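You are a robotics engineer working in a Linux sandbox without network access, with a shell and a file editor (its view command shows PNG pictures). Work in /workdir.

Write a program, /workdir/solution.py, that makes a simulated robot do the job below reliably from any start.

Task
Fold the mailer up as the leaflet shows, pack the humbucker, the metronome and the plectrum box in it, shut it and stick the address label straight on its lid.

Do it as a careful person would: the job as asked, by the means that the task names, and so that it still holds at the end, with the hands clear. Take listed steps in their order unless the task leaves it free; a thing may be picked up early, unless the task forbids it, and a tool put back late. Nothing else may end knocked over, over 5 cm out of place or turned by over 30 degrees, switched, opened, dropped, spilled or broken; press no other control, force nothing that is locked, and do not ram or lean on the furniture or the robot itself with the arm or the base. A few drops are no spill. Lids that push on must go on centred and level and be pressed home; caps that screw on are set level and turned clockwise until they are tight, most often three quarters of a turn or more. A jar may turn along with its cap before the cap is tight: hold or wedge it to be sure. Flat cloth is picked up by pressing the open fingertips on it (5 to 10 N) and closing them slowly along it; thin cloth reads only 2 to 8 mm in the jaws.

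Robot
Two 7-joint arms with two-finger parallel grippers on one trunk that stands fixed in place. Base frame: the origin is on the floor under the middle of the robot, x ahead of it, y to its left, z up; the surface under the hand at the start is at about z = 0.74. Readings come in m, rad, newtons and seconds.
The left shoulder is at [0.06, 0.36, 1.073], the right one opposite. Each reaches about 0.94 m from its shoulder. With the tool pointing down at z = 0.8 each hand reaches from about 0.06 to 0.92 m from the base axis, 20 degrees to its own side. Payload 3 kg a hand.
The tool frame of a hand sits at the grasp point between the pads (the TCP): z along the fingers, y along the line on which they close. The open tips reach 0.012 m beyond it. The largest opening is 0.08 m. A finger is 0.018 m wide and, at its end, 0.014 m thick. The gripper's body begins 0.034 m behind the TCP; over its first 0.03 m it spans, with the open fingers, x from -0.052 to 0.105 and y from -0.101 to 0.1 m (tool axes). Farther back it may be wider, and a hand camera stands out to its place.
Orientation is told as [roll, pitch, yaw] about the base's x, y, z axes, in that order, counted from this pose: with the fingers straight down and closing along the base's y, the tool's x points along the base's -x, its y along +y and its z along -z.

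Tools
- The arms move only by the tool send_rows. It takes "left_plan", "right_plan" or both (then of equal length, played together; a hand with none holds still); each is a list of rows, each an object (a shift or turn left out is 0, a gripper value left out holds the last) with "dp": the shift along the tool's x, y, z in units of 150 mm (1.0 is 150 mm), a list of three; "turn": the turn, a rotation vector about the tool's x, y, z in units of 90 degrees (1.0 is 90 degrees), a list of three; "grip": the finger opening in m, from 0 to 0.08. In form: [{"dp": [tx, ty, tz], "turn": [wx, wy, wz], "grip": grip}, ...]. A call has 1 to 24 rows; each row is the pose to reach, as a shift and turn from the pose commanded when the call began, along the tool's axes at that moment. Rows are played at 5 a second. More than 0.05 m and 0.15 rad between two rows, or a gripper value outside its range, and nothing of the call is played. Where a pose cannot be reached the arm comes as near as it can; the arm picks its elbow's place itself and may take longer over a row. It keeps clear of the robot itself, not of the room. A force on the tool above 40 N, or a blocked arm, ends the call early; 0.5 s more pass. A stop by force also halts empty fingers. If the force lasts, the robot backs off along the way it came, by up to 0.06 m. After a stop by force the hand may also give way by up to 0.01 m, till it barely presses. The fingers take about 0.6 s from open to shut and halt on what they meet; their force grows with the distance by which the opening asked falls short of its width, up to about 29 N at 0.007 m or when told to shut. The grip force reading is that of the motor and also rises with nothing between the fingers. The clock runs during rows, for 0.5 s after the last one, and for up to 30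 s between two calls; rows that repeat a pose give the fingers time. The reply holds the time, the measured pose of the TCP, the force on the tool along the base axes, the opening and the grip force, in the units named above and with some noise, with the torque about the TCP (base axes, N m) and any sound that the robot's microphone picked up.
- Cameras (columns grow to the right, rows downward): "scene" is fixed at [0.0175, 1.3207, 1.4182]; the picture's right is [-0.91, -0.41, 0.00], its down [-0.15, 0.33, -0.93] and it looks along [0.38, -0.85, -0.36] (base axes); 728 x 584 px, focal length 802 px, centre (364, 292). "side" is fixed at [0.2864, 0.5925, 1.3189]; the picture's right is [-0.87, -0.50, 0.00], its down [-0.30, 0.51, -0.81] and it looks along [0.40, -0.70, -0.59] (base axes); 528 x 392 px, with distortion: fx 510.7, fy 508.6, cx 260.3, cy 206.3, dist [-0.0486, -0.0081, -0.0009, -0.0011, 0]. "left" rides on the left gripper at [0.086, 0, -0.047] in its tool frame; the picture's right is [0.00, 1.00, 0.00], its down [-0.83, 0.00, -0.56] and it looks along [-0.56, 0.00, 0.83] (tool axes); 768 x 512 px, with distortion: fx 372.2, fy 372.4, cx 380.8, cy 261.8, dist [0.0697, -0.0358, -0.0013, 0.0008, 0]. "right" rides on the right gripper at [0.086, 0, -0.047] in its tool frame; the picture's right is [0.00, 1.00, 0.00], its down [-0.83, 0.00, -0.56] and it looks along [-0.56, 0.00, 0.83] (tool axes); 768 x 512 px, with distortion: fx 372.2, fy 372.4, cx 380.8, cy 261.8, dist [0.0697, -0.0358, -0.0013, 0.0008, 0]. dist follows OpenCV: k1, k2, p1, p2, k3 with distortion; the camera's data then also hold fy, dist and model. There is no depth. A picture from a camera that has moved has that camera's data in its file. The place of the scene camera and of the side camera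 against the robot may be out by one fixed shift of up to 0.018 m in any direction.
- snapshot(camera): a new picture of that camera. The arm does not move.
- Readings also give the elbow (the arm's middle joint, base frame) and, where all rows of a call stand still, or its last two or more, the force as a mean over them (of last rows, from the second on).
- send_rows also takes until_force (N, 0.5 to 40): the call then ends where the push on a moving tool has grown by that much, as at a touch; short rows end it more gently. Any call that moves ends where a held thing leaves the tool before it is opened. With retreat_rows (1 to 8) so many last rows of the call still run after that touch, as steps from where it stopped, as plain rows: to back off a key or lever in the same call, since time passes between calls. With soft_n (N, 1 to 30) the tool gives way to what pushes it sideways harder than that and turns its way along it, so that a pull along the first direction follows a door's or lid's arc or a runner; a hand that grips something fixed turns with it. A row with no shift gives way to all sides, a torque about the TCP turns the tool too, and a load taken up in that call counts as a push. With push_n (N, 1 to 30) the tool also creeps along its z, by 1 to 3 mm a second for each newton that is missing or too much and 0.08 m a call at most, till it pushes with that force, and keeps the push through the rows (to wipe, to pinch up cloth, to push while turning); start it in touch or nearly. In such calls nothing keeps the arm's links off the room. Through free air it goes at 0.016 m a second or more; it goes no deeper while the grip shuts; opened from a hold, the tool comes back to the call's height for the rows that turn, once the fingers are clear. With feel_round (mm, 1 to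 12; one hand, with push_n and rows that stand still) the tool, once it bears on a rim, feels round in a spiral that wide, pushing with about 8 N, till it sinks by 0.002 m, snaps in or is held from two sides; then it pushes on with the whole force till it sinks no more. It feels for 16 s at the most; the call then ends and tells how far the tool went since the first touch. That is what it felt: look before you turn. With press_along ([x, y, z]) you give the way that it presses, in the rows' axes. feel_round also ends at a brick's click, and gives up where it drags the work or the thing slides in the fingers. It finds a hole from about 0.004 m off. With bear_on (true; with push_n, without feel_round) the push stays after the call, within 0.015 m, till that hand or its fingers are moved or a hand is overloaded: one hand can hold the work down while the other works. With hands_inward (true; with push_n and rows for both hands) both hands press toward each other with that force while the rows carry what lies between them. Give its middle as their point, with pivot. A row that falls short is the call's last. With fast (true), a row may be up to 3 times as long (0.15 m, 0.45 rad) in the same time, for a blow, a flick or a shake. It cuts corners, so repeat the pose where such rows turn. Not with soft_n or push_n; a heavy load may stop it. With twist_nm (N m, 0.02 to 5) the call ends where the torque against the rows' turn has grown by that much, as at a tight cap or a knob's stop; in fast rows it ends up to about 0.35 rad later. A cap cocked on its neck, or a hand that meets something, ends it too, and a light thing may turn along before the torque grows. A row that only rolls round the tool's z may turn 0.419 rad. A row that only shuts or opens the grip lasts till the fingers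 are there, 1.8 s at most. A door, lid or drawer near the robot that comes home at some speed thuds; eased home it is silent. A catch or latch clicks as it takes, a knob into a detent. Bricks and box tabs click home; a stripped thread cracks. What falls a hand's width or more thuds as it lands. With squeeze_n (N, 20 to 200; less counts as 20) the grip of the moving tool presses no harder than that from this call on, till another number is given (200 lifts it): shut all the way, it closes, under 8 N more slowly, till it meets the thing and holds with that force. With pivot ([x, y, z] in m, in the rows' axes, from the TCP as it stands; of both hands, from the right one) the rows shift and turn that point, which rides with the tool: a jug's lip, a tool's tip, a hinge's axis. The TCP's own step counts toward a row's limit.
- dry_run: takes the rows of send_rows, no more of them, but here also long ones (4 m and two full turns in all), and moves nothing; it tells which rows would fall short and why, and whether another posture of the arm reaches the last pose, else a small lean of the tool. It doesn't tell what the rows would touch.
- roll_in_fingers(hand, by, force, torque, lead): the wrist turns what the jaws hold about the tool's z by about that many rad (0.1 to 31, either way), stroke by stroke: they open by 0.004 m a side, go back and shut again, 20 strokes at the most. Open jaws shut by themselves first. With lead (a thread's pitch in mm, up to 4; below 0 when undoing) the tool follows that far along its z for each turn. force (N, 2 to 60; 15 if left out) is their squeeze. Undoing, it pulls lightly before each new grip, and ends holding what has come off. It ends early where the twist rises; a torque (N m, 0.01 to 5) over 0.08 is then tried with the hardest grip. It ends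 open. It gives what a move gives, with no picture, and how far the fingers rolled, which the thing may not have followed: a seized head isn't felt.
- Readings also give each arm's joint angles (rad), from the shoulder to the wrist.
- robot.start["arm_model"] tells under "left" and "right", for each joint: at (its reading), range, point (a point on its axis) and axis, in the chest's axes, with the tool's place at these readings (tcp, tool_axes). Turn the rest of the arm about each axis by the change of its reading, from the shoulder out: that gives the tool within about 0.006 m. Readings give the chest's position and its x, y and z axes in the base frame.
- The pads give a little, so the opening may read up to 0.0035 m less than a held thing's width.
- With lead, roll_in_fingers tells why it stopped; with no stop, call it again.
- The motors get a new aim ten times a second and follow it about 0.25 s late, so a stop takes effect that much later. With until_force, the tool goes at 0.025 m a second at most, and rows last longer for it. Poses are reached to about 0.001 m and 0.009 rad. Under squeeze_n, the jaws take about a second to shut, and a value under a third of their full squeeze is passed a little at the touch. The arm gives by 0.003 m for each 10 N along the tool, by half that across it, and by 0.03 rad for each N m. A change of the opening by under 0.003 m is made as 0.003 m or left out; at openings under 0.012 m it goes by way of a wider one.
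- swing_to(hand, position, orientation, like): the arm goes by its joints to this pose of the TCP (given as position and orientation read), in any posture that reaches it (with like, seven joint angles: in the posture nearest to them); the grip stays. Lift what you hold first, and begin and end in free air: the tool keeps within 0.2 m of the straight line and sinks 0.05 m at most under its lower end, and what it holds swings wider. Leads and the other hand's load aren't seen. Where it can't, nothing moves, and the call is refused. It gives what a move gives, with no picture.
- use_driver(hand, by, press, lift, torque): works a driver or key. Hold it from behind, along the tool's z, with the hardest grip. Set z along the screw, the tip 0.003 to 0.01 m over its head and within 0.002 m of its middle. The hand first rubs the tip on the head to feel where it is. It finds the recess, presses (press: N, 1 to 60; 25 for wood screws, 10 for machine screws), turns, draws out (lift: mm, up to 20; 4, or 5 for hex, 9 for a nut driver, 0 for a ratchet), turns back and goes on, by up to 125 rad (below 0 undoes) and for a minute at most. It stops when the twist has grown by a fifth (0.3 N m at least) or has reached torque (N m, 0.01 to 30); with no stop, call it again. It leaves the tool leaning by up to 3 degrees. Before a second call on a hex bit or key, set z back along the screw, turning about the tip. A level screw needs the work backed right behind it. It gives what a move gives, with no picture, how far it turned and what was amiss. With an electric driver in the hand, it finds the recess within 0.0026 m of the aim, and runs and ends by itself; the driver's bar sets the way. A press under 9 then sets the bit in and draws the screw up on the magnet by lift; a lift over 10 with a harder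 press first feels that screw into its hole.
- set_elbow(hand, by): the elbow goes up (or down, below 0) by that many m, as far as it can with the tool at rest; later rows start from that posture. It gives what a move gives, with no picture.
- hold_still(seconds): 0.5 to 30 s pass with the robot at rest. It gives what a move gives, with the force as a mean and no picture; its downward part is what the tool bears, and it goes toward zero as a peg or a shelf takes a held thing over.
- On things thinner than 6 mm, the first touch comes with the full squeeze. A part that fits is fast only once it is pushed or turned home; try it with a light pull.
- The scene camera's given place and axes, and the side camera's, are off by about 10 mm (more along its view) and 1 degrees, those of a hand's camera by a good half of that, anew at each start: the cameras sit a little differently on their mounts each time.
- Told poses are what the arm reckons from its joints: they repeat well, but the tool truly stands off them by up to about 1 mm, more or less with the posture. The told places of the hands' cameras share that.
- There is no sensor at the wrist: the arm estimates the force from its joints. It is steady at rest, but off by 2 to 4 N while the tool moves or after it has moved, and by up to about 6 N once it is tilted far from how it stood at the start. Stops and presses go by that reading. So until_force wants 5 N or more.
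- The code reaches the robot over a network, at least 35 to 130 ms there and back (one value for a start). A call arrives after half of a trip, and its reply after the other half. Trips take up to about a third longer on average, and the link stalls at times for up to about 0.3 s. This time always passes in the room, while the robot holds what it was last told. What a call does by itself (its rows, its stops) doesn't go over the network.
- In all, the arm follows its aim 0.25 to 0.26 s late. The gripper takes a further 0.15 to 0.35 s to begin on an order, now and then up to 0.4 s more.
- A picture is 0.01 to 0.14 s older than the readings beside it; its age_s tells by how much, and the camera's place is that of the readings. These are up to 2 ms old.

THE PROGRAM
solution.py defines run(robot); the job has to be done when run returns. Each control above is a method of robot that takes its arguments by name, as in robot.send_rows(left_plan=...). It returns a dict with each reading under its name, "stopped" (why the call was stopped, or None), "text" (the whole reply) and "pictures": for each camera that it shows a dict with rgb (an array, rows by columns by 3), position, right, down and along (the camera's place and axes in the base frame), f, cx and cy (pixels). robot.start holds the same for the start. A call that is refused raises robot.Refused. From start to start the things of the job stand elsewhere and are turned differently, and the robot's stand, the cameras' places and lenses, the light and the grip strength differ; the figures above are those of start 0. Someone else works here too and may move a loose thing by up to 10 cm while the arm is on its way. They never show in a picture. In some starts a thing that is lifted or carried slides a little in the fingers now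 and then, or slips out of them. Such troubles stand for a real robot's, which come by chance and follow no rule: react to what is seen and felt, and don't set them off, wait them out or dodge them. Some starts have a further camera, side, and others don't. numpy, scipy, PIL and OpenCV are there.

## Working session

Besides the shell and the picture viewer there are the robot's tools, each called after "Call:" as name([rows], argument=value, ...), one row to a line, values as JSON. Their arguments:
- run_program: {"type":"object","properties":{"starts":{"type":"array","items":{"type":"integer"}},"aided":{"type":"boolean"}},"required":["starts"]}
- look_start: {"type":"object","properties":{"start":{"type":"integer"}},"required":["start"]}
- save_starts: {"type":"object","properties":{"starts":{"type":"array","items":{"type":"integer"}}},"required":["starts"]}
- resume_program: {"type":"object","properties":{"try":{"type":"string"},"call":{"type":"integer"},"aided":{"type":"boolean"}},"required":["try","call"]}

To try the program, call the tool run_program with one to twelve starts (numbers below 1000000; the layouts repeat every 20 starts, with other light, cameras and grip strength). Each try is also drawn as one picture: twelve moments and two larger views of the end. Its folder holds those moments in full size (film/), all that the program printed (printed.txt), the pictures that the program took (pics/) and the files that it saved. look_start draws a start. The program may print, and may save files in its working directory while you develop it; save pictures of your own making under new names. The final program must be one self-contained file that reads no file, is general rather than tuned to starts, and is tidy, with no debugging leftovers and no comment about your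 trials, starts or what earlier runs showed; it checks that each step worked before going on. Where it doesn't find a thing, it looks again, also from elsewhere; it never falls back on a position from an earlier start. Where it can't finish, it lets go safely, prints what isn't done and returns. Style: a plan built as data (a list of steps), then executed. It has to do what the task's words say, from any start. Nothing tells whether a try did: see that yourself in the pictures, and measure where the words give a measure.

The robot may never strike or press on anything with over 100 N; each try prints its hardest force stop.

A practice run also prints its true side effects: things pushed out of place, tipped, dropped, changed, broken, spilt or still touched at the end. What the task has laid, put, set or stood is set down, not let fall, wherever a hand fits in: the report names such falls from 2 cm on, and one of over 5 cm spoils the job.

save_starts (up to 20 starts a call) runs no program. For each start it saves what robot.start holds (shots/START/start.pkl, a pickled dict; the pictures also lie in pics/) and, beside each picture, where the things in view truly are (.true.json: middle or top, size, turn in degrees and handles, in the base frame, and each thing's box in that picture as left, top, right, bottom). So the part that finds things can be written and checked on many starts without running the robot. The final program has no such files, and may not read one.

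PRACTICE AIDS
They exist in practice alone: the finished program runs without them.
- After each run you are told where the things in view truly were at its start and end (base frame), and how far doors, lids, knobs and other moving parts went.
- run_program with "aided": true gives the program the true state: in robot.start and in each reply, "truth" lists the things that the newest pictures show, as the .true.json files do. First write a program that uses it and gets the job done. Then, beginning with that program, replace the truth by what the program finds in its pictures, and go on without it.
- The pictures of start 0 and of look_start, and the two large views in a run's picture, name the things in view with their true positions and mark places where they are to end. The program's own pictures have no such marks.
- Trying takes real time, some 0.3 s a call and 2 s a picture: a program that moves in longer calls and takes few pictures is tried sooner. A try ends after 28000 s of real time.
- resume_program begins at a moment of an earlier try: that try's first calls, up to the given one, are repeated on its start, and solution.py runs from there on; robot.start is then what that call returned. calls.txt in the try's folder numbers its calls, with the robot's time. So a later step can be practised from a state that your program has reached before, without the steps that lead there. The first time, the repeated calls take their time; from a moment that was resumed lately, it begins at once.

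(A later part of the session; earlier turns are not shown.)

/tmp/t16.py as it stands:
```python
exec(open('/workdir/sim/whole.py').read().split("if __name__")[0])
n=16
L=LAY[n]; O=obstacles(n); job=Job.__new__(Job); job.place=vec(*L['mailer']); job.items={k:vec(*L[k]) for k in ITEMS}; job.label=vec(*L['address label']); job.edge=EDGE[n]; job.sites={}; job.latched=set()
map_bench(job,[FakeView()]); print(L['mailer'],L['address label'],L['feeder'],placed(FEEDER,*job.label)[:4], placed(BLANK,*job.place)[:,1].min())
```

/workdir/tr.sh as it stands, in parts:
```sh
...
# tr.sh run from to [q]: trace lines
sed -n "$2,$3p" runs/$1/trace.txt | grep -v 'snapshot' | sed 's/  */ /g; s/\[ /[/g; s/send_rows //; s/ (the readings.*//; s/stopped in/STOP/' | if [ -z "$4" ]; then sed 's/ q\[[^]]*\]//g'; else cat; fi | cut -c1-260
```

```bash
cd /workdir; for r in 067_start22 067_start50; do grep -n "40 N" runs/$r/trace.txt | sed 's/  */ /g; s/ q\[[^]]*\]//g; s/(the readings.*//' | cut -c1-260; done; grep -l "40 N" runs/06*/trace.txt; grep -h "40 N" runs/06[1-6]*/trace.txt | sed 's/  */ /g; s/ q\[[^]]*\]//g; s/(the readings.*//' | cut -c1-260; sed -n '/^== 2/,/^== 3/p' runs/067_start22/printed.txt | cut -c1-200
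```

```text
108:108 send_rows lay_out_blank/move t=130.9 L p[511.1 136.1 754.6] F[ 0.7 -0.8 0.2] w0.0 R p[ 552.5 -210.1 752.6] F[0.9 0.9 0.2] w0.0 stopped in row 5 (right hand): the force on the tool passed its limit at 40 N 
109:109 send_rows back_off t=131.5 L p[511.7 144.2 755.5] F[-0.2 5.7 -0.1] w40.7 R p[ 553.4 -218. 753.8] F[ 1.7 -7.4 0.4] w5.2 stopped in row 1 (right hand): the force on the tool passed its limit at 40 N 
133:133 send_rows lay_out_blank/move t=171.9 L p[338.5 67.7 754.3] F[-0.8 -1. 0.7] w0.0 R p[644.4 -65.4 752.5] F[ 0.4 -0.4 1.2] w0.0 stopped in row 4 (right hand): the force on the tool passed its limit at 40 N 
462:462 send_rows fold_end/lock_end t=759.2 L p[459.8 187.6 784.8] F[0.7 0.6 0.4] w3.0 R p[491.1 23. 764. ] F[0.5 1.1 0.3] w8.9 stopped in row 3 (right hand): the force on the tool passed its limit at 40 N 
109:109 send_rows lay_out_blank/move t=144.5 L p[589.3 142.9 753.7] F[0.4 5.2 0.8] w0.0 R p[ 437.5 -176.1 753.1] F[-1.7 -5.2 0.9] w8.7 stopped in row 18 (right hand): the force on the tool passed its limit at 40 N 
runs/061_start1/trace.txt
runs/061_start13/trace.txt
runs/061_start8/trace.txt
runs/062_start5/trace.txt
runs/062_start8/trace.txt
runs/063_start1/trace.txt
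runs/063_start5/trace.txt
runs/063_start9/trace.txt
runs/064_start1/trace.txt
runs/066_start16/trace.txt
runs/066_start7/trace.txt
runs/067_start22/trace.txt
runs/067_start27/trace.txt
runs/067_start50/trace.txt
111 send_rows _run_module_as_main/_run_code/fold_back_wall t=173.8 L p[526.7 213.4 756.4] F[-1. -0.6 4.6] w67.8 R p[730.2 -61. 796.4] F[-0.5 -2. -0.2] w80.0 stopped in row 22 (right hand): the force on the tool passed its limit at 40 N 
129 send_rows _run_module_as_main/_run_code/fold_back_wall t=209.1 L p[527.4 215.6 756.7] F[0. 4.2 4. ] w67.4 R p[746.2 -50.7 796. ] F[-0.7 -1.6 0. ] w80.0 stopped in row 23 (right hand): the force on the tool passed its limit at 40 N 
147 send_rows _run_module_as_main/_run_code/fold_back_wall t=243.6 L p[528.2 213.7 756.7] F[-1.1 2.1 4.1] w67.2 R p[747.6 -26.2 797.2] F[-1.1 -0.1 -0.1] w80.0 stopped in row 24 (right hand): the force on the tool passed its limit at 40 N 
83 send_rows _run_module_as_main/_run_code/lay_out_blank/move t=111.8 L p[497. 205.9 753.3] F[-0.4 0.6 0.2] w0.0 R p[ 372.5 -127. 752.6] F[-0.9 -0.5 0.4] w0.0 stopped in row 4 (right hand): the force on the tool passed its limit at 40 N 
127 send_rows _run_module_as_main/_run_code/fold_back_wall t=204.4 L p[464.3 217.8 756.4] F[-3.4 0.1 4.6] w68.3 R p[685.6 -43.5 797.2] F[ 0.4 -0.4 -0.2] w79.6 stopped in row 21 (right hand): the force on the tool passed its limit at 40 N 
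145 send_rows _run_module_as_main/_run_code/fold_back_wall t=239.7 L p[465.5 217.6 756.6] F[-1.5 0.1 4.4] w68.0 R p[702.6 -30.4 797.1] F[-1.1 0.7 2.1] w79.6 stopped in row 22 (right hand): the force on the tool passed its limit at 40 N 
163 send_rows _run_module_as_main/_run_code/fold_back_wall t=274.4 L p[464.9 218. 756.5] F[-0.6 1.6 4.5] w68.0 R p[698.8 -33.5 797.1] F[ 0.4 -0.7 0.9] w79.6 stopped in row 22 (right hand): the force on the tool passed its limit at 40 N 
128 send_rows fold_back_wall t=215.2 L p[314.9 219.2 756.7] F[-1.6 -0.3 4.4] w67.6 R p[543.5 -34.7 796.5] F[2.5 1.8 2.9] w79.8 stopped in row 22 (right hand): the force on the tool passed its limit at 40 N 
149 send_rows fold_back_wall t=254.5 L p[318.7 220.5 757. ] F[ 1. -0.3 1.5] w67.6 R p[545.6 -39.2 796.7] F[3.4 0.1 2.6] w79.8 stopped in row 22 (right hand): the force on the tool passed its limit at 40 N 
170 send_rows fold_back_wall t=293.9 L p[318.7 219.3 756.6] F[-1.5 -0.1 4.4] w67.6 R p[545.1 -41.5 797.5] F[3.1 0.1 4.4] w79.8 stopped in row 22 (right hand): the force on the tool passed its limit at 40 N 
207 send_rows fold_end/pinch t=368.1 L p[470.4 98. 840.9] F[-1.9 0.6 5.2] w29.6 R p[ 509.6 -190.1 982.5] F[-0.6 1. 1.1] w79.9 stopped in row 3 (left hand): the force on the tool passed its limit at 40 N 
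397 send_rows shut_lid t=685.5 L p[647.6 193.9 810.2] F[-2.2 2.7 5.4] w68.0 R p[627.8 86.5 842. ] F[ 0.5 -2.1 4.8] w39.3 stopped in row 2 (right hand): the force on the tool passed its limit at 40 N 
444 send_rows shut_lid t=768.2 L p[591.6 183.7 810.1] F[-3.1 3.6 7.2] w68.7 R p[571.7 75.7 842.6] F[ 1.7 -3.3 7.7] w39.1 stopped in row 2 (right hand): the force on the tool passed its limit at 40 N 
142 send_rows fold_back_wall t=242.9 L p[315.7 217. 757.3] F[-1.8 -0.7 0.4] w67.6 R p[368.4 -8.3 951.9] F[ 1.6 -0.3 4.6] w80.0 stopped in row 8 (left hand): the force on the tool passed its limit at 40 N 
56 send_rows lay_out_blank/move t=80.5 L p[622.5 47.9 752.3] F[0.5 1.4 2.2] w0.0 R p[ 368.5 -179.5 753.8] F[-0.8 1. 1.7] w0.0 stopped in row 13 (left hand): the force on the tool passed its limit at 40 N 
407 send_rows shut_lid t=685.5 L p[526.7 162.2 805.9] F[-1.2 1.3 4.8] w68.0 R p[504.9 55.9 844.4] F[ 0. -0.6 6.1] w40.9 stopped in row 2 (right hand): the force on the tool passed its limit at 40 N 
385 send_rows fold_end/press_home t=703.7 L p[459.9 237.1 784.4] F[ 0.3 -0.5 -0.6] w3.0 R p[492.3 71.9 763.3] F[-0.9 -1.3 -0.5] w21.8 stopped in row 4 (right hand): the force on the tool passed its limit at 40 N 
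56 send_rows make_room/pick t=67.8 L p[611. 311.6 771.7] F[-0.5 1.4 0.1] w59.8 R p[ 560.3 -189.9 1042. ] F[0.7 0.6 0. ] w79.9 stopped in row 5 (left hand): the force on the tool passed its limit at 40 N 
75 send_rows make_room/pick t=94.9 L p[610.4 312.4 771.5] F[-2.5 1.1 0. ] w59.8 R p[ 480.2 -239.9 1042.3] F[1.6 0.1 0.1] w79.9 stopped in row 5 (left hand): the force on the tool passed its limit at 40 N 
108 send_rows make_room/pick t=135.1 L p[610.9 311.7 772.8] F[-1.5 1.9 -0.6] w59.8 R p[ 479.6 -239.7 1041.7] F[2.1 0.6 0.3] w79.9 stopped in row 5 (left hand): the force on the tool passed its limit at 40 N 
== 2 lay out the blank (call 98, t 116)
   [108] lay_out_blank/move: stopped in row 5 (right hand): the force on the tool passed its limit at 40 N (the readings are from after the stop); the commanded pose is now the measured one
Trouble while trying to lay out the blank: stopped in row 5 (right hand): the force on the tool passed its limit at 40 N (the readings are from after the stop); the commanded pose is now the measured 
   [109] back_off: stopped in row 1 (right hand): the force on the tool passed its limit at 40 N (the readings are from after the stop); the commanded pose is now the measured one
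   [133] lay_out_blank/move: stopped in row 4 (right hand): the force on the tool passed its limit at 40 N (the readings are from after the stop); the commanded pose is now the measured one
Trouble while trying to lay out the blank: stopped in row 4 (right hand): the force on the tool passed its limit at 40 N (the readings are from after the stop); the commanded pose is now the measured 
   share 0.02
   share 0.02
   mailer [421.2  40.8 270.7] err [  0.2   0.8 359.7]  | 
== 3 raise the back wall (call 208, t 299)
```

```bash
cd /workdir; for r in 066_start5 066_start16 067_start22 067_start94; do echo $r; sed -n '/^== 10/,/^== 16/p' runs/$r/printed.txt | grep -v "share\|^ *$\|humb " | sed -E 's/ (lfe|lbe|rfe|rbe|low|lwt|liw|row|rwt|riw)[0-9]+\/[0-9]+//g' | cut -c1-170; grep "fold_wing" runs/$r/trace.txt | grep -v "swing\|hold_still" | sed 's/  */ /g; s/ q\[[^]]*\]//g; s/send_rows //' | cut -c1-150; done
```

```text
066_start5
== 10 pack the humbucker (call 396, t 674)
   mailer [521.   60.7 -88.8] err [0.  0.7 0.2] bw90/89 fw94/90 l5/6 | 
== 11 fold the lid's left wing (call 435, t 728)
   mailer [531.   59.6 -88.6] err [0.  0.6 0.4] bw90/89 fw94/90 l4/6 llw94/88 | 
== 12 fold the lid's right wing (call 463, t 780)
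   mailer [535.5  60.6 -88.2] err [ 0.5  0.6 -0.2] bw90/89 fw94/90 l3/4 llw94/88 rlw94/90 | 
== 13 crease the tuck flap (call 491, t 834)
   mailer [536.3  60.3 -88.3] err [ 0.3  1.3 -0.3] bw89/89 fw94/90 l5/5 llw94/88 rlw95/90 tf24/25 | 
== 14 fold the tuck flap (call 517, t 879)
   mailer [536.7  60.2 -88. ] err [ 0.7  1.2 -0. ] bw89/89 fw93/90 l5/5 llw94/88 rlw95/90 tf50/48 | 
== 15 shut the lid (call 542, t 921)
   [563] shut_lid: stopped in row 1 (right hand): the held thing left the tool; the commanded pose is now the measured one
   mailer [535.8  58.8 -88.4] err [-0.2  0.8 -0.4] bw92/91 fw93/89 l90/89 llw90/89 rlw90/90 tf90/90 | 
== 16 lay the label on the lid (call 581, t 986)
436 fold_wing t=729.0 L p[516.6 260.5 982.2] F[-0.2 0.3 1.8] w79.8 R p[ 516.4 -138.6 981.7] F[-0.2 0.4 2. ] w80.0 
440 fold_wing t=735.1 L p[517.4 260.5 982.4] F[-0.1 -0.3 0.9] w79.8 R p[560.3 60.4 921.9] F[0.7 2.3 2. ] w49.9 
441 fold_wing/pinch/grip t=736.7 L p[517.6 260.5 982.3] F[-0.1 -0.3 0.7] w79.8 R p[560.1 60.7 921.4] F[0.7 2.7 3. ] w2.6 
442 fold_wing t=738.7 L p[517.6 260.6 982.3] F[-0.1 -0.4 0.7] w79.8 R p[566.7 60. 922.2] F[0.8 0.9 1.5] w2.6 
443 fold_wing t=741.1 L p[517.4 260.5 982.4] F[-0.1 -0.5 0.6] w79.8 R p[581. 60.5 921.6] F[-0.1 0.7 6.9] w2.6 
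444 fold_wing t=743.3 L p[517.3 260.6 982.5] F[-0.1 -0.4 0.6] w79.8 R p[582.3 60.4 921.6] F[ 1.8 0.8 19. ] w2.6 
448 fold_wing t=754.1 L p[549.3 130.7 858.4] F[-1.5 4.2 0.1] w0.0 R p[582.4 60.3 921.5] F[ 4. 0.4 20.8] w2.6 
450 fold_wing t=763.9 L p[552.2 223.8 920.4] F[ 1.3 1.1 -0.5] w0.0 R p[582.8 60.3 921.3] F[ 2.7 0.3 20.5] w2.6 
454 fold_wing t=770.8 L p[516.5 260.2 982. ] F[-0.1 -0.1 0.4] w79.8 R p[581.2 60.1 928.2] F[1.4 0.5 0.8] w29.6 
455 fold_wing t=772.1 L p[516.5 260. 982. ] F[-0.8 0.4 0.9] w79.8 R p[566.4 22.5 992.9] F[ 1.3 -0.4 1.5] w39.7 
464 fold_wing t=781.0 L p[520.6 260.1 982.5] F[-2. 0.9 1.8] w79.8 R p[ 535.9 -140.7 982.5] F[-0.2 -0.6 0.5] w79.8 
468 fold_wing t=788.1 L p[574. 61.5 922. ] F[ 0.1 0.8 -0.3] w49.9 R p[ 535.7 -140.7 982.3] F[0. 0.6 1.5] w79.8 
469 fold_wing/pinch/grip t=789.6 L p[573.7 61.5 922.1] F[-0.1 0.8 -0.3] w2.6 R p[ 535.7 -140.7 982.2] F[0.1 0.5 1.5] w79.8 
470 fold_wing t=790.6 L p[577.9 62.2 922.1] F[-1.1 1.1 1.4] w2.6 R p[ 535.6 -140.6 982.3] F[0.2 0.7 2. ] w79.8 
471 fold_wing t=793.0 L p[591.9 62.3 921.8] F[-1.1 1.8 8.8] w2.6 R p[ 535.6 -140.7 982.3] F[0.2 0.7 2. ] w79.8 
472 fold_wing t=795.2 L p[592.8 62.4 921.7] F[-0.1 0.8 19.9] w2.6 R p[ 535.4 -140.8 982.4] F[0.3 0.7 1.9] w79.8 
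476 fold_wing t=806.2 L p[593.3 62.5 921.7] F[ 0.7 2.1 18.8] w2.6 R p[562.9 -8.4 858.9] F[0. 1.1 5.4] w0.0 
478 fold_wing t=816.0 L p[593.2 62.8 921.6] F[-0.2 2.4 19.3] w2.6 R p[ 570.3 -102.2 921.6] F[3.2 1.7 1.2] w0.0 
482 fold_wing t=823.2 L p[591.9 62.3 928. ] F[-0.4 0.5 -0.9] w29.6 R p[ 535.8 -140.5 982.2] F[-0.2 0.7 1.8] w80.0 
483 fold_wing t=825.2 L p[574.8 99.6 994. ] F[0.9 0.7 0. ] w39.7 R p[ 536.1 -140.5 982. ] F[0.7 0.9 1.7] w80.0 
066_start16
067_start22
== 10 pack the humbucker (call 602, t 954)
   mailer [523.2  60.8 -90. ] err [ 0.2  1.8 -0. ] l6/7 bw90/89 fw93/90 | 
== 11 fold the lid's left wing (call 648, t 1021)
   mailer [522.2  61.  -90.2] err [ 0.2  2.  -0.2] l6/7 llw94/88 bw90/89 fw93/90 | 
== 12 fold the lid's right wing (call 676, t 1072)
   mailer [535.   60.5 -90.5] err [-0.   1.5 -0.5] l6/7 rlw92/89 llw93/87 bw90/89 fw93/90 | 
== 13 crease the tuck flap (call 704, t 1122)
   mailer [535.3  60.8 -90.5] err [ 0.3  1.8 -0.5] l7/7 tf26/25 rlw91/89 llw93/87 bw90/89 fw93/90 | 
== 14 fold the tuck flap (call 730, t 1169)
   mailer [535.6  59.4 -90.4] err [ 0.6  0.4 -0.4] l7/7 tf48/48 rlw91/89 llw93/87 bw90/89 fw93/90 | 
== 15 shut the lid (call 755, t 1210)
   [774] shut_lid: stopped in row 1 (right hand): the force on the tool passed its limit at 44 N (the readings are from after the stop); the commanded pose is now the mea
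Trouble while trying to shut the lid: stopped in row 1 (right hand): the force on the tool passed its limit at 44 N (the readings are from after the stop); the commanded 
   [817] shut_lid: stopped in row 1 (right hand): the held thing left the tool; the commanded pose is now the measured one
   mailer [518.   59.5 -98.1] err [-1.   2.5 -0.1] l89/89 tf90/91 rlw90/89 llw90/88 bw91/91 fw93/89 | 
== 16 lay the label on the lid (call 835, t 1341)
649 fold_wing t=1024.7 L p[523.1 260.6 982.6] F[-0.2 0.1 1.4] w79.5 R p[ 450.6 -140.8 1051.4] F[0.5 1.2 0.6] w79.5 
653 fold_wing t=1031.5 L p[523.2 261.1 982. ] F[1. 0.7 0.5] w79.5 R p[560.7 58.6 922.6] F[1.3 0.8 1.4] w49.6 
654 fold_wing/pinch/grip t=1032.7 L p[523.2 260.9 981.9] F[0.8 0.7 0.5] w79.5 R p[560.6 58.4 922.6] F[1.1 0.6 1.6] w2.6 
655 fold_wing t=1033.5 L p[523. 260.9 982. ] F[1.4 1. 0.4] w79.5 R p[567.9 58.3 923.1] F[-0.3 1.4 5.1] w2.6 
656 fold_wing t=1036.4 L p[522.9 260.8 982.1] F[1.3 0.1 0.1] w79.5 R p[583.8 58.4 922.9] F[-0.3 3.3 15.4] w2.6 
657 fold_wing t=1037.8 L p[522.9 260.9 982.2] F[1.2 0.1 0.2] w79.5 R p[584.7 58.4 922.6] F[ 0.1 3.2 20.6] w2.6 
661 fold_wing t=1048.2 L p[553.7 129.1 857.9] F[-1.9 6.3 1.2] w0.0 R p[585.5 58. 922. ] F[ 1.5 2.1 20.2] w2.6 
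663 fold_wing t=1057.1 L p[557.2 224.2 920.9] F[ 0.3 0.1 -0.2] w0.0 R p[585.4 57.7 921.8] F[ 1.3 0.7 19.8] w2.6 
667 fold_wing t=1063.7 L p[523.4 260.4 982.4] F[0.4 1.4 1.3] w79.9 R p[583.9 58.5 928.1] F[-0.1 2. 1.1] w29.6 
668 fold_wing t=1065.0 L p[523.7 260.3 982. ] F[0.8 1.3 1.1] w79.9 R p[567.6 21.6 992.9] F[0.4 0.5 1.3] w39.6 
677 fold_wing t=1074.8 L p[523.6 260.7 982. ] F[0.2 0.9 0.9] w79.9 R p[ 521.2 -138.6 982. ] F[0.2 1.5 0.9] w79.5 
681 fold_wing t=1080.4 L p[561.6 63.3 922.7] F[-0.7 0.5 2. ] w50.0 R p[ 521.4 -139. 982.2] F[0.3 1.1 0.2] w79.5 
682 fold_wing/pinch/grip t=1081.8 L p[561.4 62.8 922.4] F[-0.7 0.6 2.1] w2.6 R p[ 521.5 -139. 982.1] F[0.3 1. 0. ] w79.5 
683 fold_wing t=1082.5 L p[566.5 62.5 922.9] F[-1.6 1.9 3.8] w2.6 R p[ 521.3 -139. 982.2] F[0.5 1. 0. ] w79.5 
684 fold_wing t=1085.5 L p[583.2 62.6 922.3] F[-2.9 1. 18.4] w2.6 R p[ 521.1 -139.1 982.3] F[ 0.7 0.9 -0.2] w79.5 
685 fold_wing t=1086.8 L p[583.8 62.5 922.1] F[-2.3 0.8 19.6] w2.6 R p[ 521.2 -139.1 982.3] F[ 0.8 1. -0.1] w79.5 
689 fold_wing t=1097.5 L p[584.3 62.6 921.7] F[ 0.1 0. 18.9] w2.6 R p[552.8 -7.6 858.9] F[-0.1 -0.7 2.6] w0.0 
691 fold_wing t=1106.4 L p[584.7 62.9 921.4] F[-0.4 2.1 19.3] w2.6 R p[ 555.6 -103.1 920.8] F[0.2 1.6 1.8] w0.0 
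695 fold_wing t=1113.3 L p[583.4 62.4 928.4] F[ 0.7 0.6 -0.1] w29.6 R p[ 521.9 -138.7 981.6] F[0.8 2.3 0.1] w79.9 
696 fold_wing t=1115.0 L p[566.3 100.4 993.1] F[0.3 0.3 0.4] w39.6 R p[ 521.9 -138.5 981.6] F[0.4 2.2 0.3] w79.9 
067_start94
== 10 pack the humbucker (call 468, t 741)
   mailer [533.3  57.9 -89.8] err [ 0.3 -0.1  0.2] l6/7 bw90/89 fw94/90 | 
== 11 fold the lid's left wing (call 507, t 798)
   mailer [533.7  57.3 -89.7] err [0.7 0.3 0.3] l5/7 llw94/90 bw90/89 fw93/90 | 
== 12 fold the lid's right wing (call 535, t 849)
   mailer [539.1  58.2 -89.8] err [0.1 0.2 0.2] l5/7 rlw92/86 llw94/90 bw90/89 fw93/90 | 
== 13 crease the tuck flap (call 563, t 901)
   mailer [539.5  59.6 -89.7] err [0.5 1.6 0.3] l7/7 tf26/25 rlw92/86 llw94/90 bw90/89 fw93/90 | 
== 14 fold the tuck flap (call 589, t 948)
   mailer [539.3  59.7 -89.6] err [0.3 0.7 0.4] l6/7 tf50/48 rlw91/86 llw93/90 bw90/89 fw93/90 | 
== 15 shut the lid (call 614, t 988)
   [635] shut_lid: stopped in row 1 (right hand): the held thing left the tool; the commanded pose is now the measured one
   mailer [538.5  60.8 -90. ] err [0.5 1.8 0. ] l90/90 tf90/90 rlw90/89 llw90/90 bw91/91 fw94/89 | 
== 16 lay the label on the lid (call 653, t 1052)
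508 fold_wing t=800.6 L p[532.5 257.9 982.2] F[-0.4 1.6 1.2] w80.1 R p[ 528.4 -141.5 981.9] F[0.9 0.5 1.1] w79.4 
512 fold_wing t=806.6 L p[532.4 257.6 982.2] F[0.1 2.8 2.1] w80.1 R p[571.8 55.8 922.6] F[ 0.2 -2.2 2.5] w49.7 
513 fold_wing/pinch/grip t=808.2 L p[532.5 257.9 982. ] F[1. 1.5 2.2] w80.1 R p[571.5 56.7 922. ] F[ 1.8 -0.8 0. ] w2.8 
514 fold_wing t=809.0 L p[532.3 257.9 982.1] F[-0.3 2. 2.4] w80.1 R p[577.9 56.5 922.9] F[ 0.7 -0.6 4.6] w2.8 
515 fold_wing t=812.0 L p[532.1 257.9 982.3] F[-1. 1.7 1.5] w80.1 R p[595. 56.6 922.5] F[ 2.1 -1.5 15.6] w2.8 
516 fold_wing t=813.4 L p[532.2 257.9 982.2] F[-0.9 1.7 1.5] w80.1 R p[595.7 56.5 922.3] F[ 2.3 -1.2 19.5] w2.8 
520 fold_wing t=824.1 L p[563.7 126.3 857.9] F[ 0.5 4.2 -3.9] w0.0 R p[595.6 56.2 921.7] F[ 4.1 -2.3 21.3] w2.8 
522 fold_wing t=833.1 L p[566.8 221. 921.6] F[ 1.2 0.2 -1.5] w0.0 R p[595.9 55.9 921.6] F[ 2.9 -1.9 20.1] w2.8 
526 fold_wing t=840.1 L p[533.3 258. 982.5] F[-1.7 1.3 0.6] w80.1 R p[594.5 56.6 927.8] F[0.1 0.4 1.2] w29.7 
527 fold_wing t=841.3 L p[533.3 258.2 982.5] F[1.7 3.4 1. ] w80.1 R p[577.3 19.6 992.8] F[ 4. -0.6 1.6] w39.9 
536 fold_wing t=851.8 L p[533.3 258.1 982.5] F[1.6 2.7 2. ] w80.1 R p[ 534.8 -142.9 982. ] F[ 1. -1.5 1.3] w79.8 
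540 fold_wing t=858.1 L p[572.7 59.3 921.8] F[1.6 1.4 1.7] w50.0 R p[ 534.7 -142.9 982.2] F[1. 1.3 0.2] w79.8 
541 fold_wing/pinch/grip t=859.5 L p[572.4 59.2 921.8] F[1.4 1.2 1.6] w2.8 R p[ 534.8 -142.9 982.1] F[1. 1.4 0.1] w79.8 
542 fold_wing t=860.3 L p[577.9 59.2 922.3] F[0.5 0.8 2.7] w2.8 R p[ 534.6 -142.8 982.2] F[0.8 0.6 2. ] w79.8 
543 fold_wing t=863.3 L p[594.6 59.3 922. ] F[ 1.4 -1.8 16. ] w2.8 R p[ 534.5 -143. 982.3] F[0.3 0.1 0.6] w79.8 
544 fold_wing t=864.7 L p[595.3 59.5 921.6] F[ 1.6 -1. 18.6] w2.8 R p[ 534.5 -142.9 982.3] F[0.4 0.3 0.5] w79.8 
548 fold_wing t=875.6 L p[595.7 59.9 920.5] F[ 3.6 -2.2 19.2] w2.8 R p[564.5 -10. 858.5] F[-0.9 -3.3 2.9] w0.0 
550 fold_wing t=884.7 L p[595.4 60. 920.3] F[ 2.2 -0.7 19.1] w2.8 R p[ 568.5 -106.3 921.1] F[ 2.5 -1.7 1.3] w0.0 
554 fold_wing t=891.8 L p[594.1 59.3 927.1] F[ 1.6 0.2 -0.9] w29.7 R p[ 534.8 -142.3 981.7] F[ 2.3 0.1 -1.3] w80.1 
555 fold_wing t=893.1 L p[578.4 96.6 992.8] F[3.5 1.2 0.6] w39.9 R p[ 534.7 -142.5 981.6] F[ 0.3 -0.8 0.3] w80.1 
```

```bash
cd /workdir; cat sim/t16.py; sed -n 1,135p sim/lsim.py
```

```text
"""wings, lid in the replica from a packed box"""
import sys; exec(open('/workdir/sim/whole.py').read().split("if __name__")[0])
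n=int(sys.argv[1]); LAY[n]=dict(LAY[n],mailer=(max(510,EDGE[n]+70),60,-90),**{k:(max(510,EDGE[n]+70)+3,60+dy,0) for k,dy in zip(ITEMS,(0,58,-57))}); lsim.LIFT=.003
if len(sys.argv)>2: LID_BACK=float(sys.argv[2])
R=lsim.Robot; rest={k:90 for k in PANELS}; rest.update({'lid':7,'tuck flap':0,'left lid wing':0,'right lid wing':0,'floor':0})
class Closed(R):
    def __init__(s,*a,**k): R.__init__(s,*a,rest=rest,**k)
lsim.Robot=Closed; world(n); lsim.Robot=R
job=Job(r); job.place=vec(*LAY[n]['mailer']); job.label=vec(*LAY[n]['address label']); job.angles={k:v for k,v in rest.items() if v}; job.edge=EDGE[n]
for side in(-1,1): job.arms.swing(job.box(side).hand,station(job.box(side)))
play(job,11,15)
"""rough local replica: floating hands + creased blank"""
import math, numpy as np, mujoco, cv2, kin
from scipy.spatial.transform import Rotation as Rot
HARD=0.002; DOWN=np.diag([-1.,1.,-1.]); T=2.8; H=T/2
def arcpts(c,r,a0,a1,n=5,ry=None): return [(c[0]+r*math.cos(math.radians(a)),c[1]+(ry or r)*math.sin(math.radians(a))) for a in np.linspace(a0,a1,n)]
def rectp(u0,u1,v0,v1): return [(u0,v0),(u1,v0),(u1,v1),(u0,v1)]
def panels():
    P=[('base',None,None,None,[rectp(-89.4,89.4,-51.5,51.5)]+[p for s in(1,-1) for p in (rectp(s*89.4,s*98.3,11,51.5),rectp(s*89.4,s*98.3,-51.5,-11),rectp(s*94.1,s*98.3,-11,11))],0)]
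    P.append(('front wall','base',(0,-51.5),(-1,0),[rectp(-95,-11,-104.5,-51.5),rectp(11,95,-104.5,-51.5),rectp(-11,11,-94,-51.5)],190))
    P.append(('back wall','base',(0,51.5),(1,0),[rectp(-95,95,51.5,104.4)],190))
    P.append(('lid','back wall',(0,104.4),(1,0),[rectp(-87,87,104.4,204.1)],174))
    P.append(('tuck flap','lid',(0,204.1),(1,0),[[(-82,204.1),(82,204.1)]+arcpts((60,228.3),22,0,90)+arcpts((-60,228.3),22,90,180)],164))
    for s,n in((-1,'left'),(1,'right')):
        ear=[(95,55),(138,55),(142.2,59),(142.2,86.9),(117.5,101.3),(95,102.6)]
        P.append((n+' front ear','front wall',(s*95,-70),(0,-s),[[(s*u,-v) for u,v in ear]],48))
        P.append((n+' back ear','back wall',(s*95,70),(0,-s),[[(s*u,v) for u,v in ear]],48))
        P.append((n+' outer wall','base',(s*98.3,0),(0,-s),[rectp(s*98.3,s*151.1,-52.8,52.8)],105))
        P.append((n+' wall top',n+' outer wall',(s*151.1,0),(0,-s),[rectp(s*151.1,s*158,-49.5,49.5)],64))
        P.append((n+' inner wall',n+' wall top',(s*158,0),(0,-s),[[(s*158,-49.5),(s*209,-46.2),(s*209,46.2),(s*158,49.5)],rectp(s*209,s*212,-10,10)],64))
        wing=WING
        P.append((n+' lid wing','lid',(s*87,150),(0,-s),[[(s*u,v) for u,v in wing]],91))
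    return P
WING=[(87,106.5),(97,108.5),(108,115),(119,126),(126,138),(130,149.6),(130,182.2),(87,197.5)]
def mesh(name,pts): return f'<mesh name="{name}" vertex="'+' '.join(f'{c/1000:.6f}' for p in pts for c in p)+'"/>'
def box(x0,x1,y0,y1,z0,z1): return [(x,y,z) for x in(x0,x1) for y in(y0,y1) for z in(z0,z1)]
def cyl(r,z0,z1,n=12): return [(r*math.cos(a),r*math.sin(a),z) for a in np.linspace(0,2*math.pi,n,endpoint=False) for z in(z0,z1)]
def cam_cube():
    a=np.array([-.56,0,.83]); d=np.array([-.83,0,-.56]); c=np.array([86,0,-47.])-a*14
    return [tuple(c+a*i*14+d*j*13+np.array([0,k*13,0])) for i in(-1,1) for j in(-1,1) for k in(-1,1)]
HAND={'body':box(-27,27,-101,101,-40,-34)+box(-32,32,-101,101,-75,-45)+box(-32,32,-88,88,-100,-75),'box':box(-52,-30,-20,20,-125,-50),'cam':cam_cube(),
      'rod':box(25,35,-6,6,-110,-98)+box(85,95,-6,6,-68,-56),'wrist':cyl(47,-300,-104)}
def finger(s): return {'tip':box(-9,9,0,s*14,-6,12),'root':box(-8,8,s*7,s*13.5,8,9)+box(-10.5,10.5,s*12,s*26,-36,-26)}
ITEMS={'humbucker':((84,38,21),.15),'metronome':((64,40,18),.04),'plectrum box':((50,38,18),.02)}
EXTRA=''; LIFT=0
def build(edge,items,feeder):
    A=[];P=panels(); kids={}
    for p in P: kids.setdefault(p[1],[]).append(p)
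    def body(p):
        n,par,pv,ax,polys,L=p; x=f'<body name="{n}" pos="0 0 0">'
        x+='<freejoint name="mailer"/>' if par is None else f'<joint name="{n}" pos="{pv[0]/1000} {pv[1]/1000} {H/1000}" axis="{ax[0]} {ax[1]} 0" range="{-0.3 if 'lid' in n else -0.02} {2.09 if 'inner' in n or 'top' in n else 2.38 if 'wall' in n else 3.12}" damping="{L*1.2e-5}" armature="{L*3e-7}" stiffness="1" solreflimit="0.004 1"/>'
        c=np.mean([np.mean(q,0) for q in polys],0) if par else (0,0)
        area=sum(abs(cv2.contourArea(np.array(q,np.float32))) for q in polys); x+=f'<inertial pos="{c[0]/1000} {c[1]/1000} {H/1000}" mass="{area*4.8e-7}" diaginertia="{"2e-4 2e-4 3e-4" if par is None else "1e-5 1e-5 1.5e-5"}"/>'
        for i,q in enumerate(polys):
            A.append(mesh(f'{n}{i}',[(u,v,z) for u,v in q for z in(0,T)])); x+=f'<geom name="{n}#{i}" type="mesh" mesh="{n}{i}" density="170"/>'
        return x+''.join(body(k) for k in kids.get(n,[]))+'</body>'
    W=body(P[0]); act=''; eq=''; ex=''
    for k,v in HAND.items(): A.append(mesh('h'+k,v))
    for s in(1,-1):
        for k,v in finger(s).items(): A.append(mesh(f'f{k}{s}',v))
    for h in('left','right'):
        W+=f'<body name="{h}_m" mocap="true"/><body name="{h}" gravcomp="1"><freejoint name="{h}"/><inertial pos="0 0 0" mass="3" diaginertia=".03 .03 .03"/>'
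        for k in HAND: W+=f'<geom name="{h}:{k}" type="mesh" mesh="h{k}"/>'
        for s in(1,-1):
            W+=f'<body name="{h}_f{s}" gravcomp="1"><inertial pos="0 0 0" mass=".2" diaginertia="1e-4 1e-4 1e-4"/><joint name="{h}_f{s}" type="slide" axis="0 {s} 0" range="0 .04" damping="60" armature="1"/>'
            for k in('tip','root'): W+=f'<geom name="{h}:{k}{s}" type="mesh" mesh="f{k}{s}" condim="4"/>'
            W+='</body>'; act+=f'<position name="{h}_f{s}" joint="{h}_f{s}" kp="8000" forcerange="-29 29"/>'
        W+='</body>'
        eq+=f'<joint joint1="{h}_f1" joint2="{h}_f-1" solref="0.004 1"/><weld body1="{h}_m" body2="{h}" solref="-85 -12" solimp=".9 .9 .001" torquescale="1" relpose="0 0 0 1 0 0 0"/>'
        ex+=f'<exclude body1="{h}_f1" body2="{h}_f-1"/>'
    for n,(x,y,yaw) in items.items():
        sz,m=ITEMS[n]; A.append(mesh(n,box(-sz[0]/2,sz[0]/2,-sz[1]/2,sz[1]/2,-sz[2]/2,sz[2]/2)))
        W+=f'<body name="{n}" pos="{x} {y} {0.74+LIFT+sz[2]/2000}" euler="0 0 {math.radians(yaw)}"><freejoint name="{n}"/><geom name="{n}" type="mesh" mesh="{n}" mass="{m}"/></body>'
    W+=f'<geom name="table" type="box" pos="{edge+.35} 0 .72" size=".35 .9 .02"/><geom name="pedestal" type="box" pos="-.1 0 .6" size=".265 .5 .14"/>'
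    W+=EXTRA
    if feeder: W+=f'<geom name="feeder" type="box" pos="{feeder[0]} {feeder[1]} .7775" size=".06 .059 .0375" euler="0 0 {math.radians(feeder[2])}"/>'
    return f'''<mujoco><compiler angle="radian"/><option timestep="0.001" integrator="implicitfast" cone="elliptic" impratio="20"><flag multiccd="enable"/></option>
<default><geom friction="0.48 0.004 0.0001" solref="0.004 1" solimp="0.97 0.995 0.001"/></default><asset>{"".join(A)}</asset><worldbody>{W}</worldbody><actuator>{act}</actuator><equality>{eq}</equality><contact>{ex}</contact></mujoco>'''
class Robot:
    class Refused(Exception): pass
    def __init__(s,pose=(0.53,0,-90),edge=0.41,items={},feeder=None,rest={},watch=True):
        s.m=m=mujoco.MjModel.from_xml_string(build(edge,items,feeder)); s.d=d=mujoco.MjData(m)
        s.P=panels(); s.names=[p[0] for p in s.P[1:]]; s.L=np.array([p[5] for p in s.P[1:]])/1000
        s.j=np.array([m.joint(n).id for n in s.names]); s.q=m.jnt_qposadr[s.j]
        s.rest=np.array([float(rest.get(n,0)) for n in s.names]); s.peak=np.where(s.rest>0,s.rest/0.625+6.5,0)
        d.qpos[s.q]=np.radians(s.rest)
        a=m.joint('mailer').qposadr[0]; d.qpos[a:a+7]=[pose[0],pose[1],0.74,*Rot.from_euler('z',pose[2],degrees=True).as_quat(scalar_first=True)]
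        s.latched=set(); s.click=False; s.cmd={}; s.g={'left':.08,'right':.08}; s.gnow=dict(s.g); s.hits={}; s.shots=[]; s.watch=watch; s.F={h:np.zeros(3) for h in s.g}; s.calls=0
        for h,y in(('left',.3),('right',-.3)): s.teleport(h,np.array([.5,y,1.05]),DOWN); [d.qpos.__setitem__(m.joint(f'{h}_f{k}').qposadr[0],.04) for k in(1,-1)]
        s.gn=[m.geom(i).name for i in range(m.ngeom)]; m.geom_friction[:,0]=[.8 if ':' in g else .45 for g in s.gn]
        s.J={h:kin.ik(h,[.2,0,.1,2.2,0,.9,.3],*s.cmd[h],40)[0] for h in s.g}; s.arm={}
        s.run(0.3); s.start=dict(s.reply(),arm_model=kin._st['arm_model'])
    def teleport(s,h,p,R):
        a=s.m.joint(h).qposadr[0]; s.d.qpos[a:a+7]=[*p,*Rot.from_matrix(R).as_quat(scalar_first=True)]; s.aim(h,p,R); s.cmd[h]=(p,R)
    def aim(s,h,p,R):
        i=s.m.body(h+'_m').mocapid[0]; s.d.mocap_pos[i]=p; s.d.mocap_quat[i]=Rot.from_matrix(R).as_quat(scalar_first=True)
    def crease(s,dt):
        th=np.degrees(s.d.qpos[s.q]); s.peak=np.maximum(s.peak,th)
        s.rest=np.maximum(s.rest,0.52*(th-6.5))
        tgt=0.625*(th-6.5); s.rest+=np.maximum(tgt-s.rest,0)*min(1,dt/3)
        s.rest=np.minimum(s.rest,th+0.48*(s.peak-6.5)+6.5)
        back=np.maximum(0.48*(s.peak-6.5)+6.5,10); My=s.L*1.36*(1.0+HARD*s.peak)/(1+90*HARD)
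        s.m.jnt_stiffness[s.j]=My/np.radians(back); s.m.qpos_spring[s.q]=np.radians(s.rest)
        for n in('left','right'):
            k=[s.names.index(n+x) for x in(' outer wall',' wall top',' inner wall')]
            if n not in s.latched and th[k[0]]>87 and th[k[1]]>82 and abs(th[k[0]]+th[k[1]]+th[k[2]]-270)<3.5: s.latched.add(n); s.click=True
            if n in s.latched: s.m.jnt_stiffness[s.j[k]]=8; s.m.qpos_spring[s.q[k]]=math.pi/2
    def tick(s):
        m,d=s.m,s.d; s.crease(0.01)
        for h in s.g:
            s.gnow[h]+=np.clip(s.g[h]-s.gnow[h],-.0013,.0013)
            for k in(1,-1): d.ctrl[m.actuator(f'{h}_f{k}').id]=s.gnow[h]/2-(0.004 if s.gnow[h]<1e-6 else 0)
        mujoco.mj_step(m,d,10); s.n=getattr(s,'n',0)+1
        if s.n%3: return
        f=np.zeros(6); F={h:np.zeros(3) for h in s.g}
        for i,c in enumerate(d.contact):
            a,b=s.gn[c.geom1],s.gn[c.geom2]
            if ':' not in a and ':' not in b: continue
            mujoco.mj_contactForce(m,d,i,f); w=c.frame.reshape(3,3).T@f[:3]
            if ':' in a: F[a.split(':')[0]]-=w
            if ':' in b: F[b.split(':')[0]]+=w
            k=tuple(sorted((a.split('#')[0],b.split('#')[0])))
            if f[0]>0.02: s.hits[k]=max(s.hits.get(k,0),f[0])
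        s.F=F
    def run(s,t):
        for _ in range(round(t/0.01)): s.tick()
    def pose(s,h): b=s.d.body(h); return b.xpos.copy(),b.xmat.reshape(3,3).copy()
    def truth(s):
        p,R=s.pose('base'); out=[{'name':'mailer','centre':[round(float(x),4) for x in p+R@[0,0,.0014]],'yaw':round(math.degrees(math.atan2(R[1,0],R[0,0])),1),'tilt':round(math.degrees(math.acos(min(1,R[2,2]))))}]
        for n,q in zip(s.names,s.q): out.append({'name':'mailer '+n,'now':math.degrees(s.d.qpos[q]),'centre':list(s.d.body(n).xipos.round(4))})
        for n in ITEMS:
            if n in s.gn: p,R=s.pose(n); out.append({'name':n,'centre':list(p),'yaw':math.degrees(math.atan2(R[1,0],R[0,0]))})
        return out
    def reply(s,stopped=None):
        click,s.click=s.click,False
        r={'stopped':stopped,'text':(stopped or '')+('\nheard: click' if click else ''),'time':s.d.time,'truth':s.truth(),'pictures':{'scene':None,'left':None,'right':None}}
        for h in s.g:
            p,R=s.pose(h); r[h+'_position']=[round(float(x),4) for x in p]; r[h+'_orientation']=list(Rot.from_matrix(R@DOWN).as_euler('xyz'))
            r[h+'_ft_force']=[round(float(x),1) for x in s.F[h]]; r[h+'_gripper_width']=round(float(sum(s.d.joint(f'{h}_f{k}').qpos[0] for k in(1,-1))),4); r[h+'_elbow']=list(kin.fk(h,s.J[h])[2][3]); r[h+'_joint angles']=[round(float(x),3) for x in s.J[h]]
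        if s.watch:
            odd={k:round(v,1) for k,v in s.hits.items() if any(':' in x and x.split(':')[1][:3] not in('tip','roo') for x in k) or all(':' in x for x in k) or any(x[:3] in('fee','lea','ped','wal') for x in k)}
            if odd and s.watch is True: print('   !! t=%.1f'%s.d.time,odd)
            if callable(s.watch): s.watch(odd,s.arm)
        if s.watch is True and s.arm: print('   ?? t=%.1f'%s.d.time,s.arm)
        s.last=s.hits; s.hits={}; s.arm={}
        return r
```

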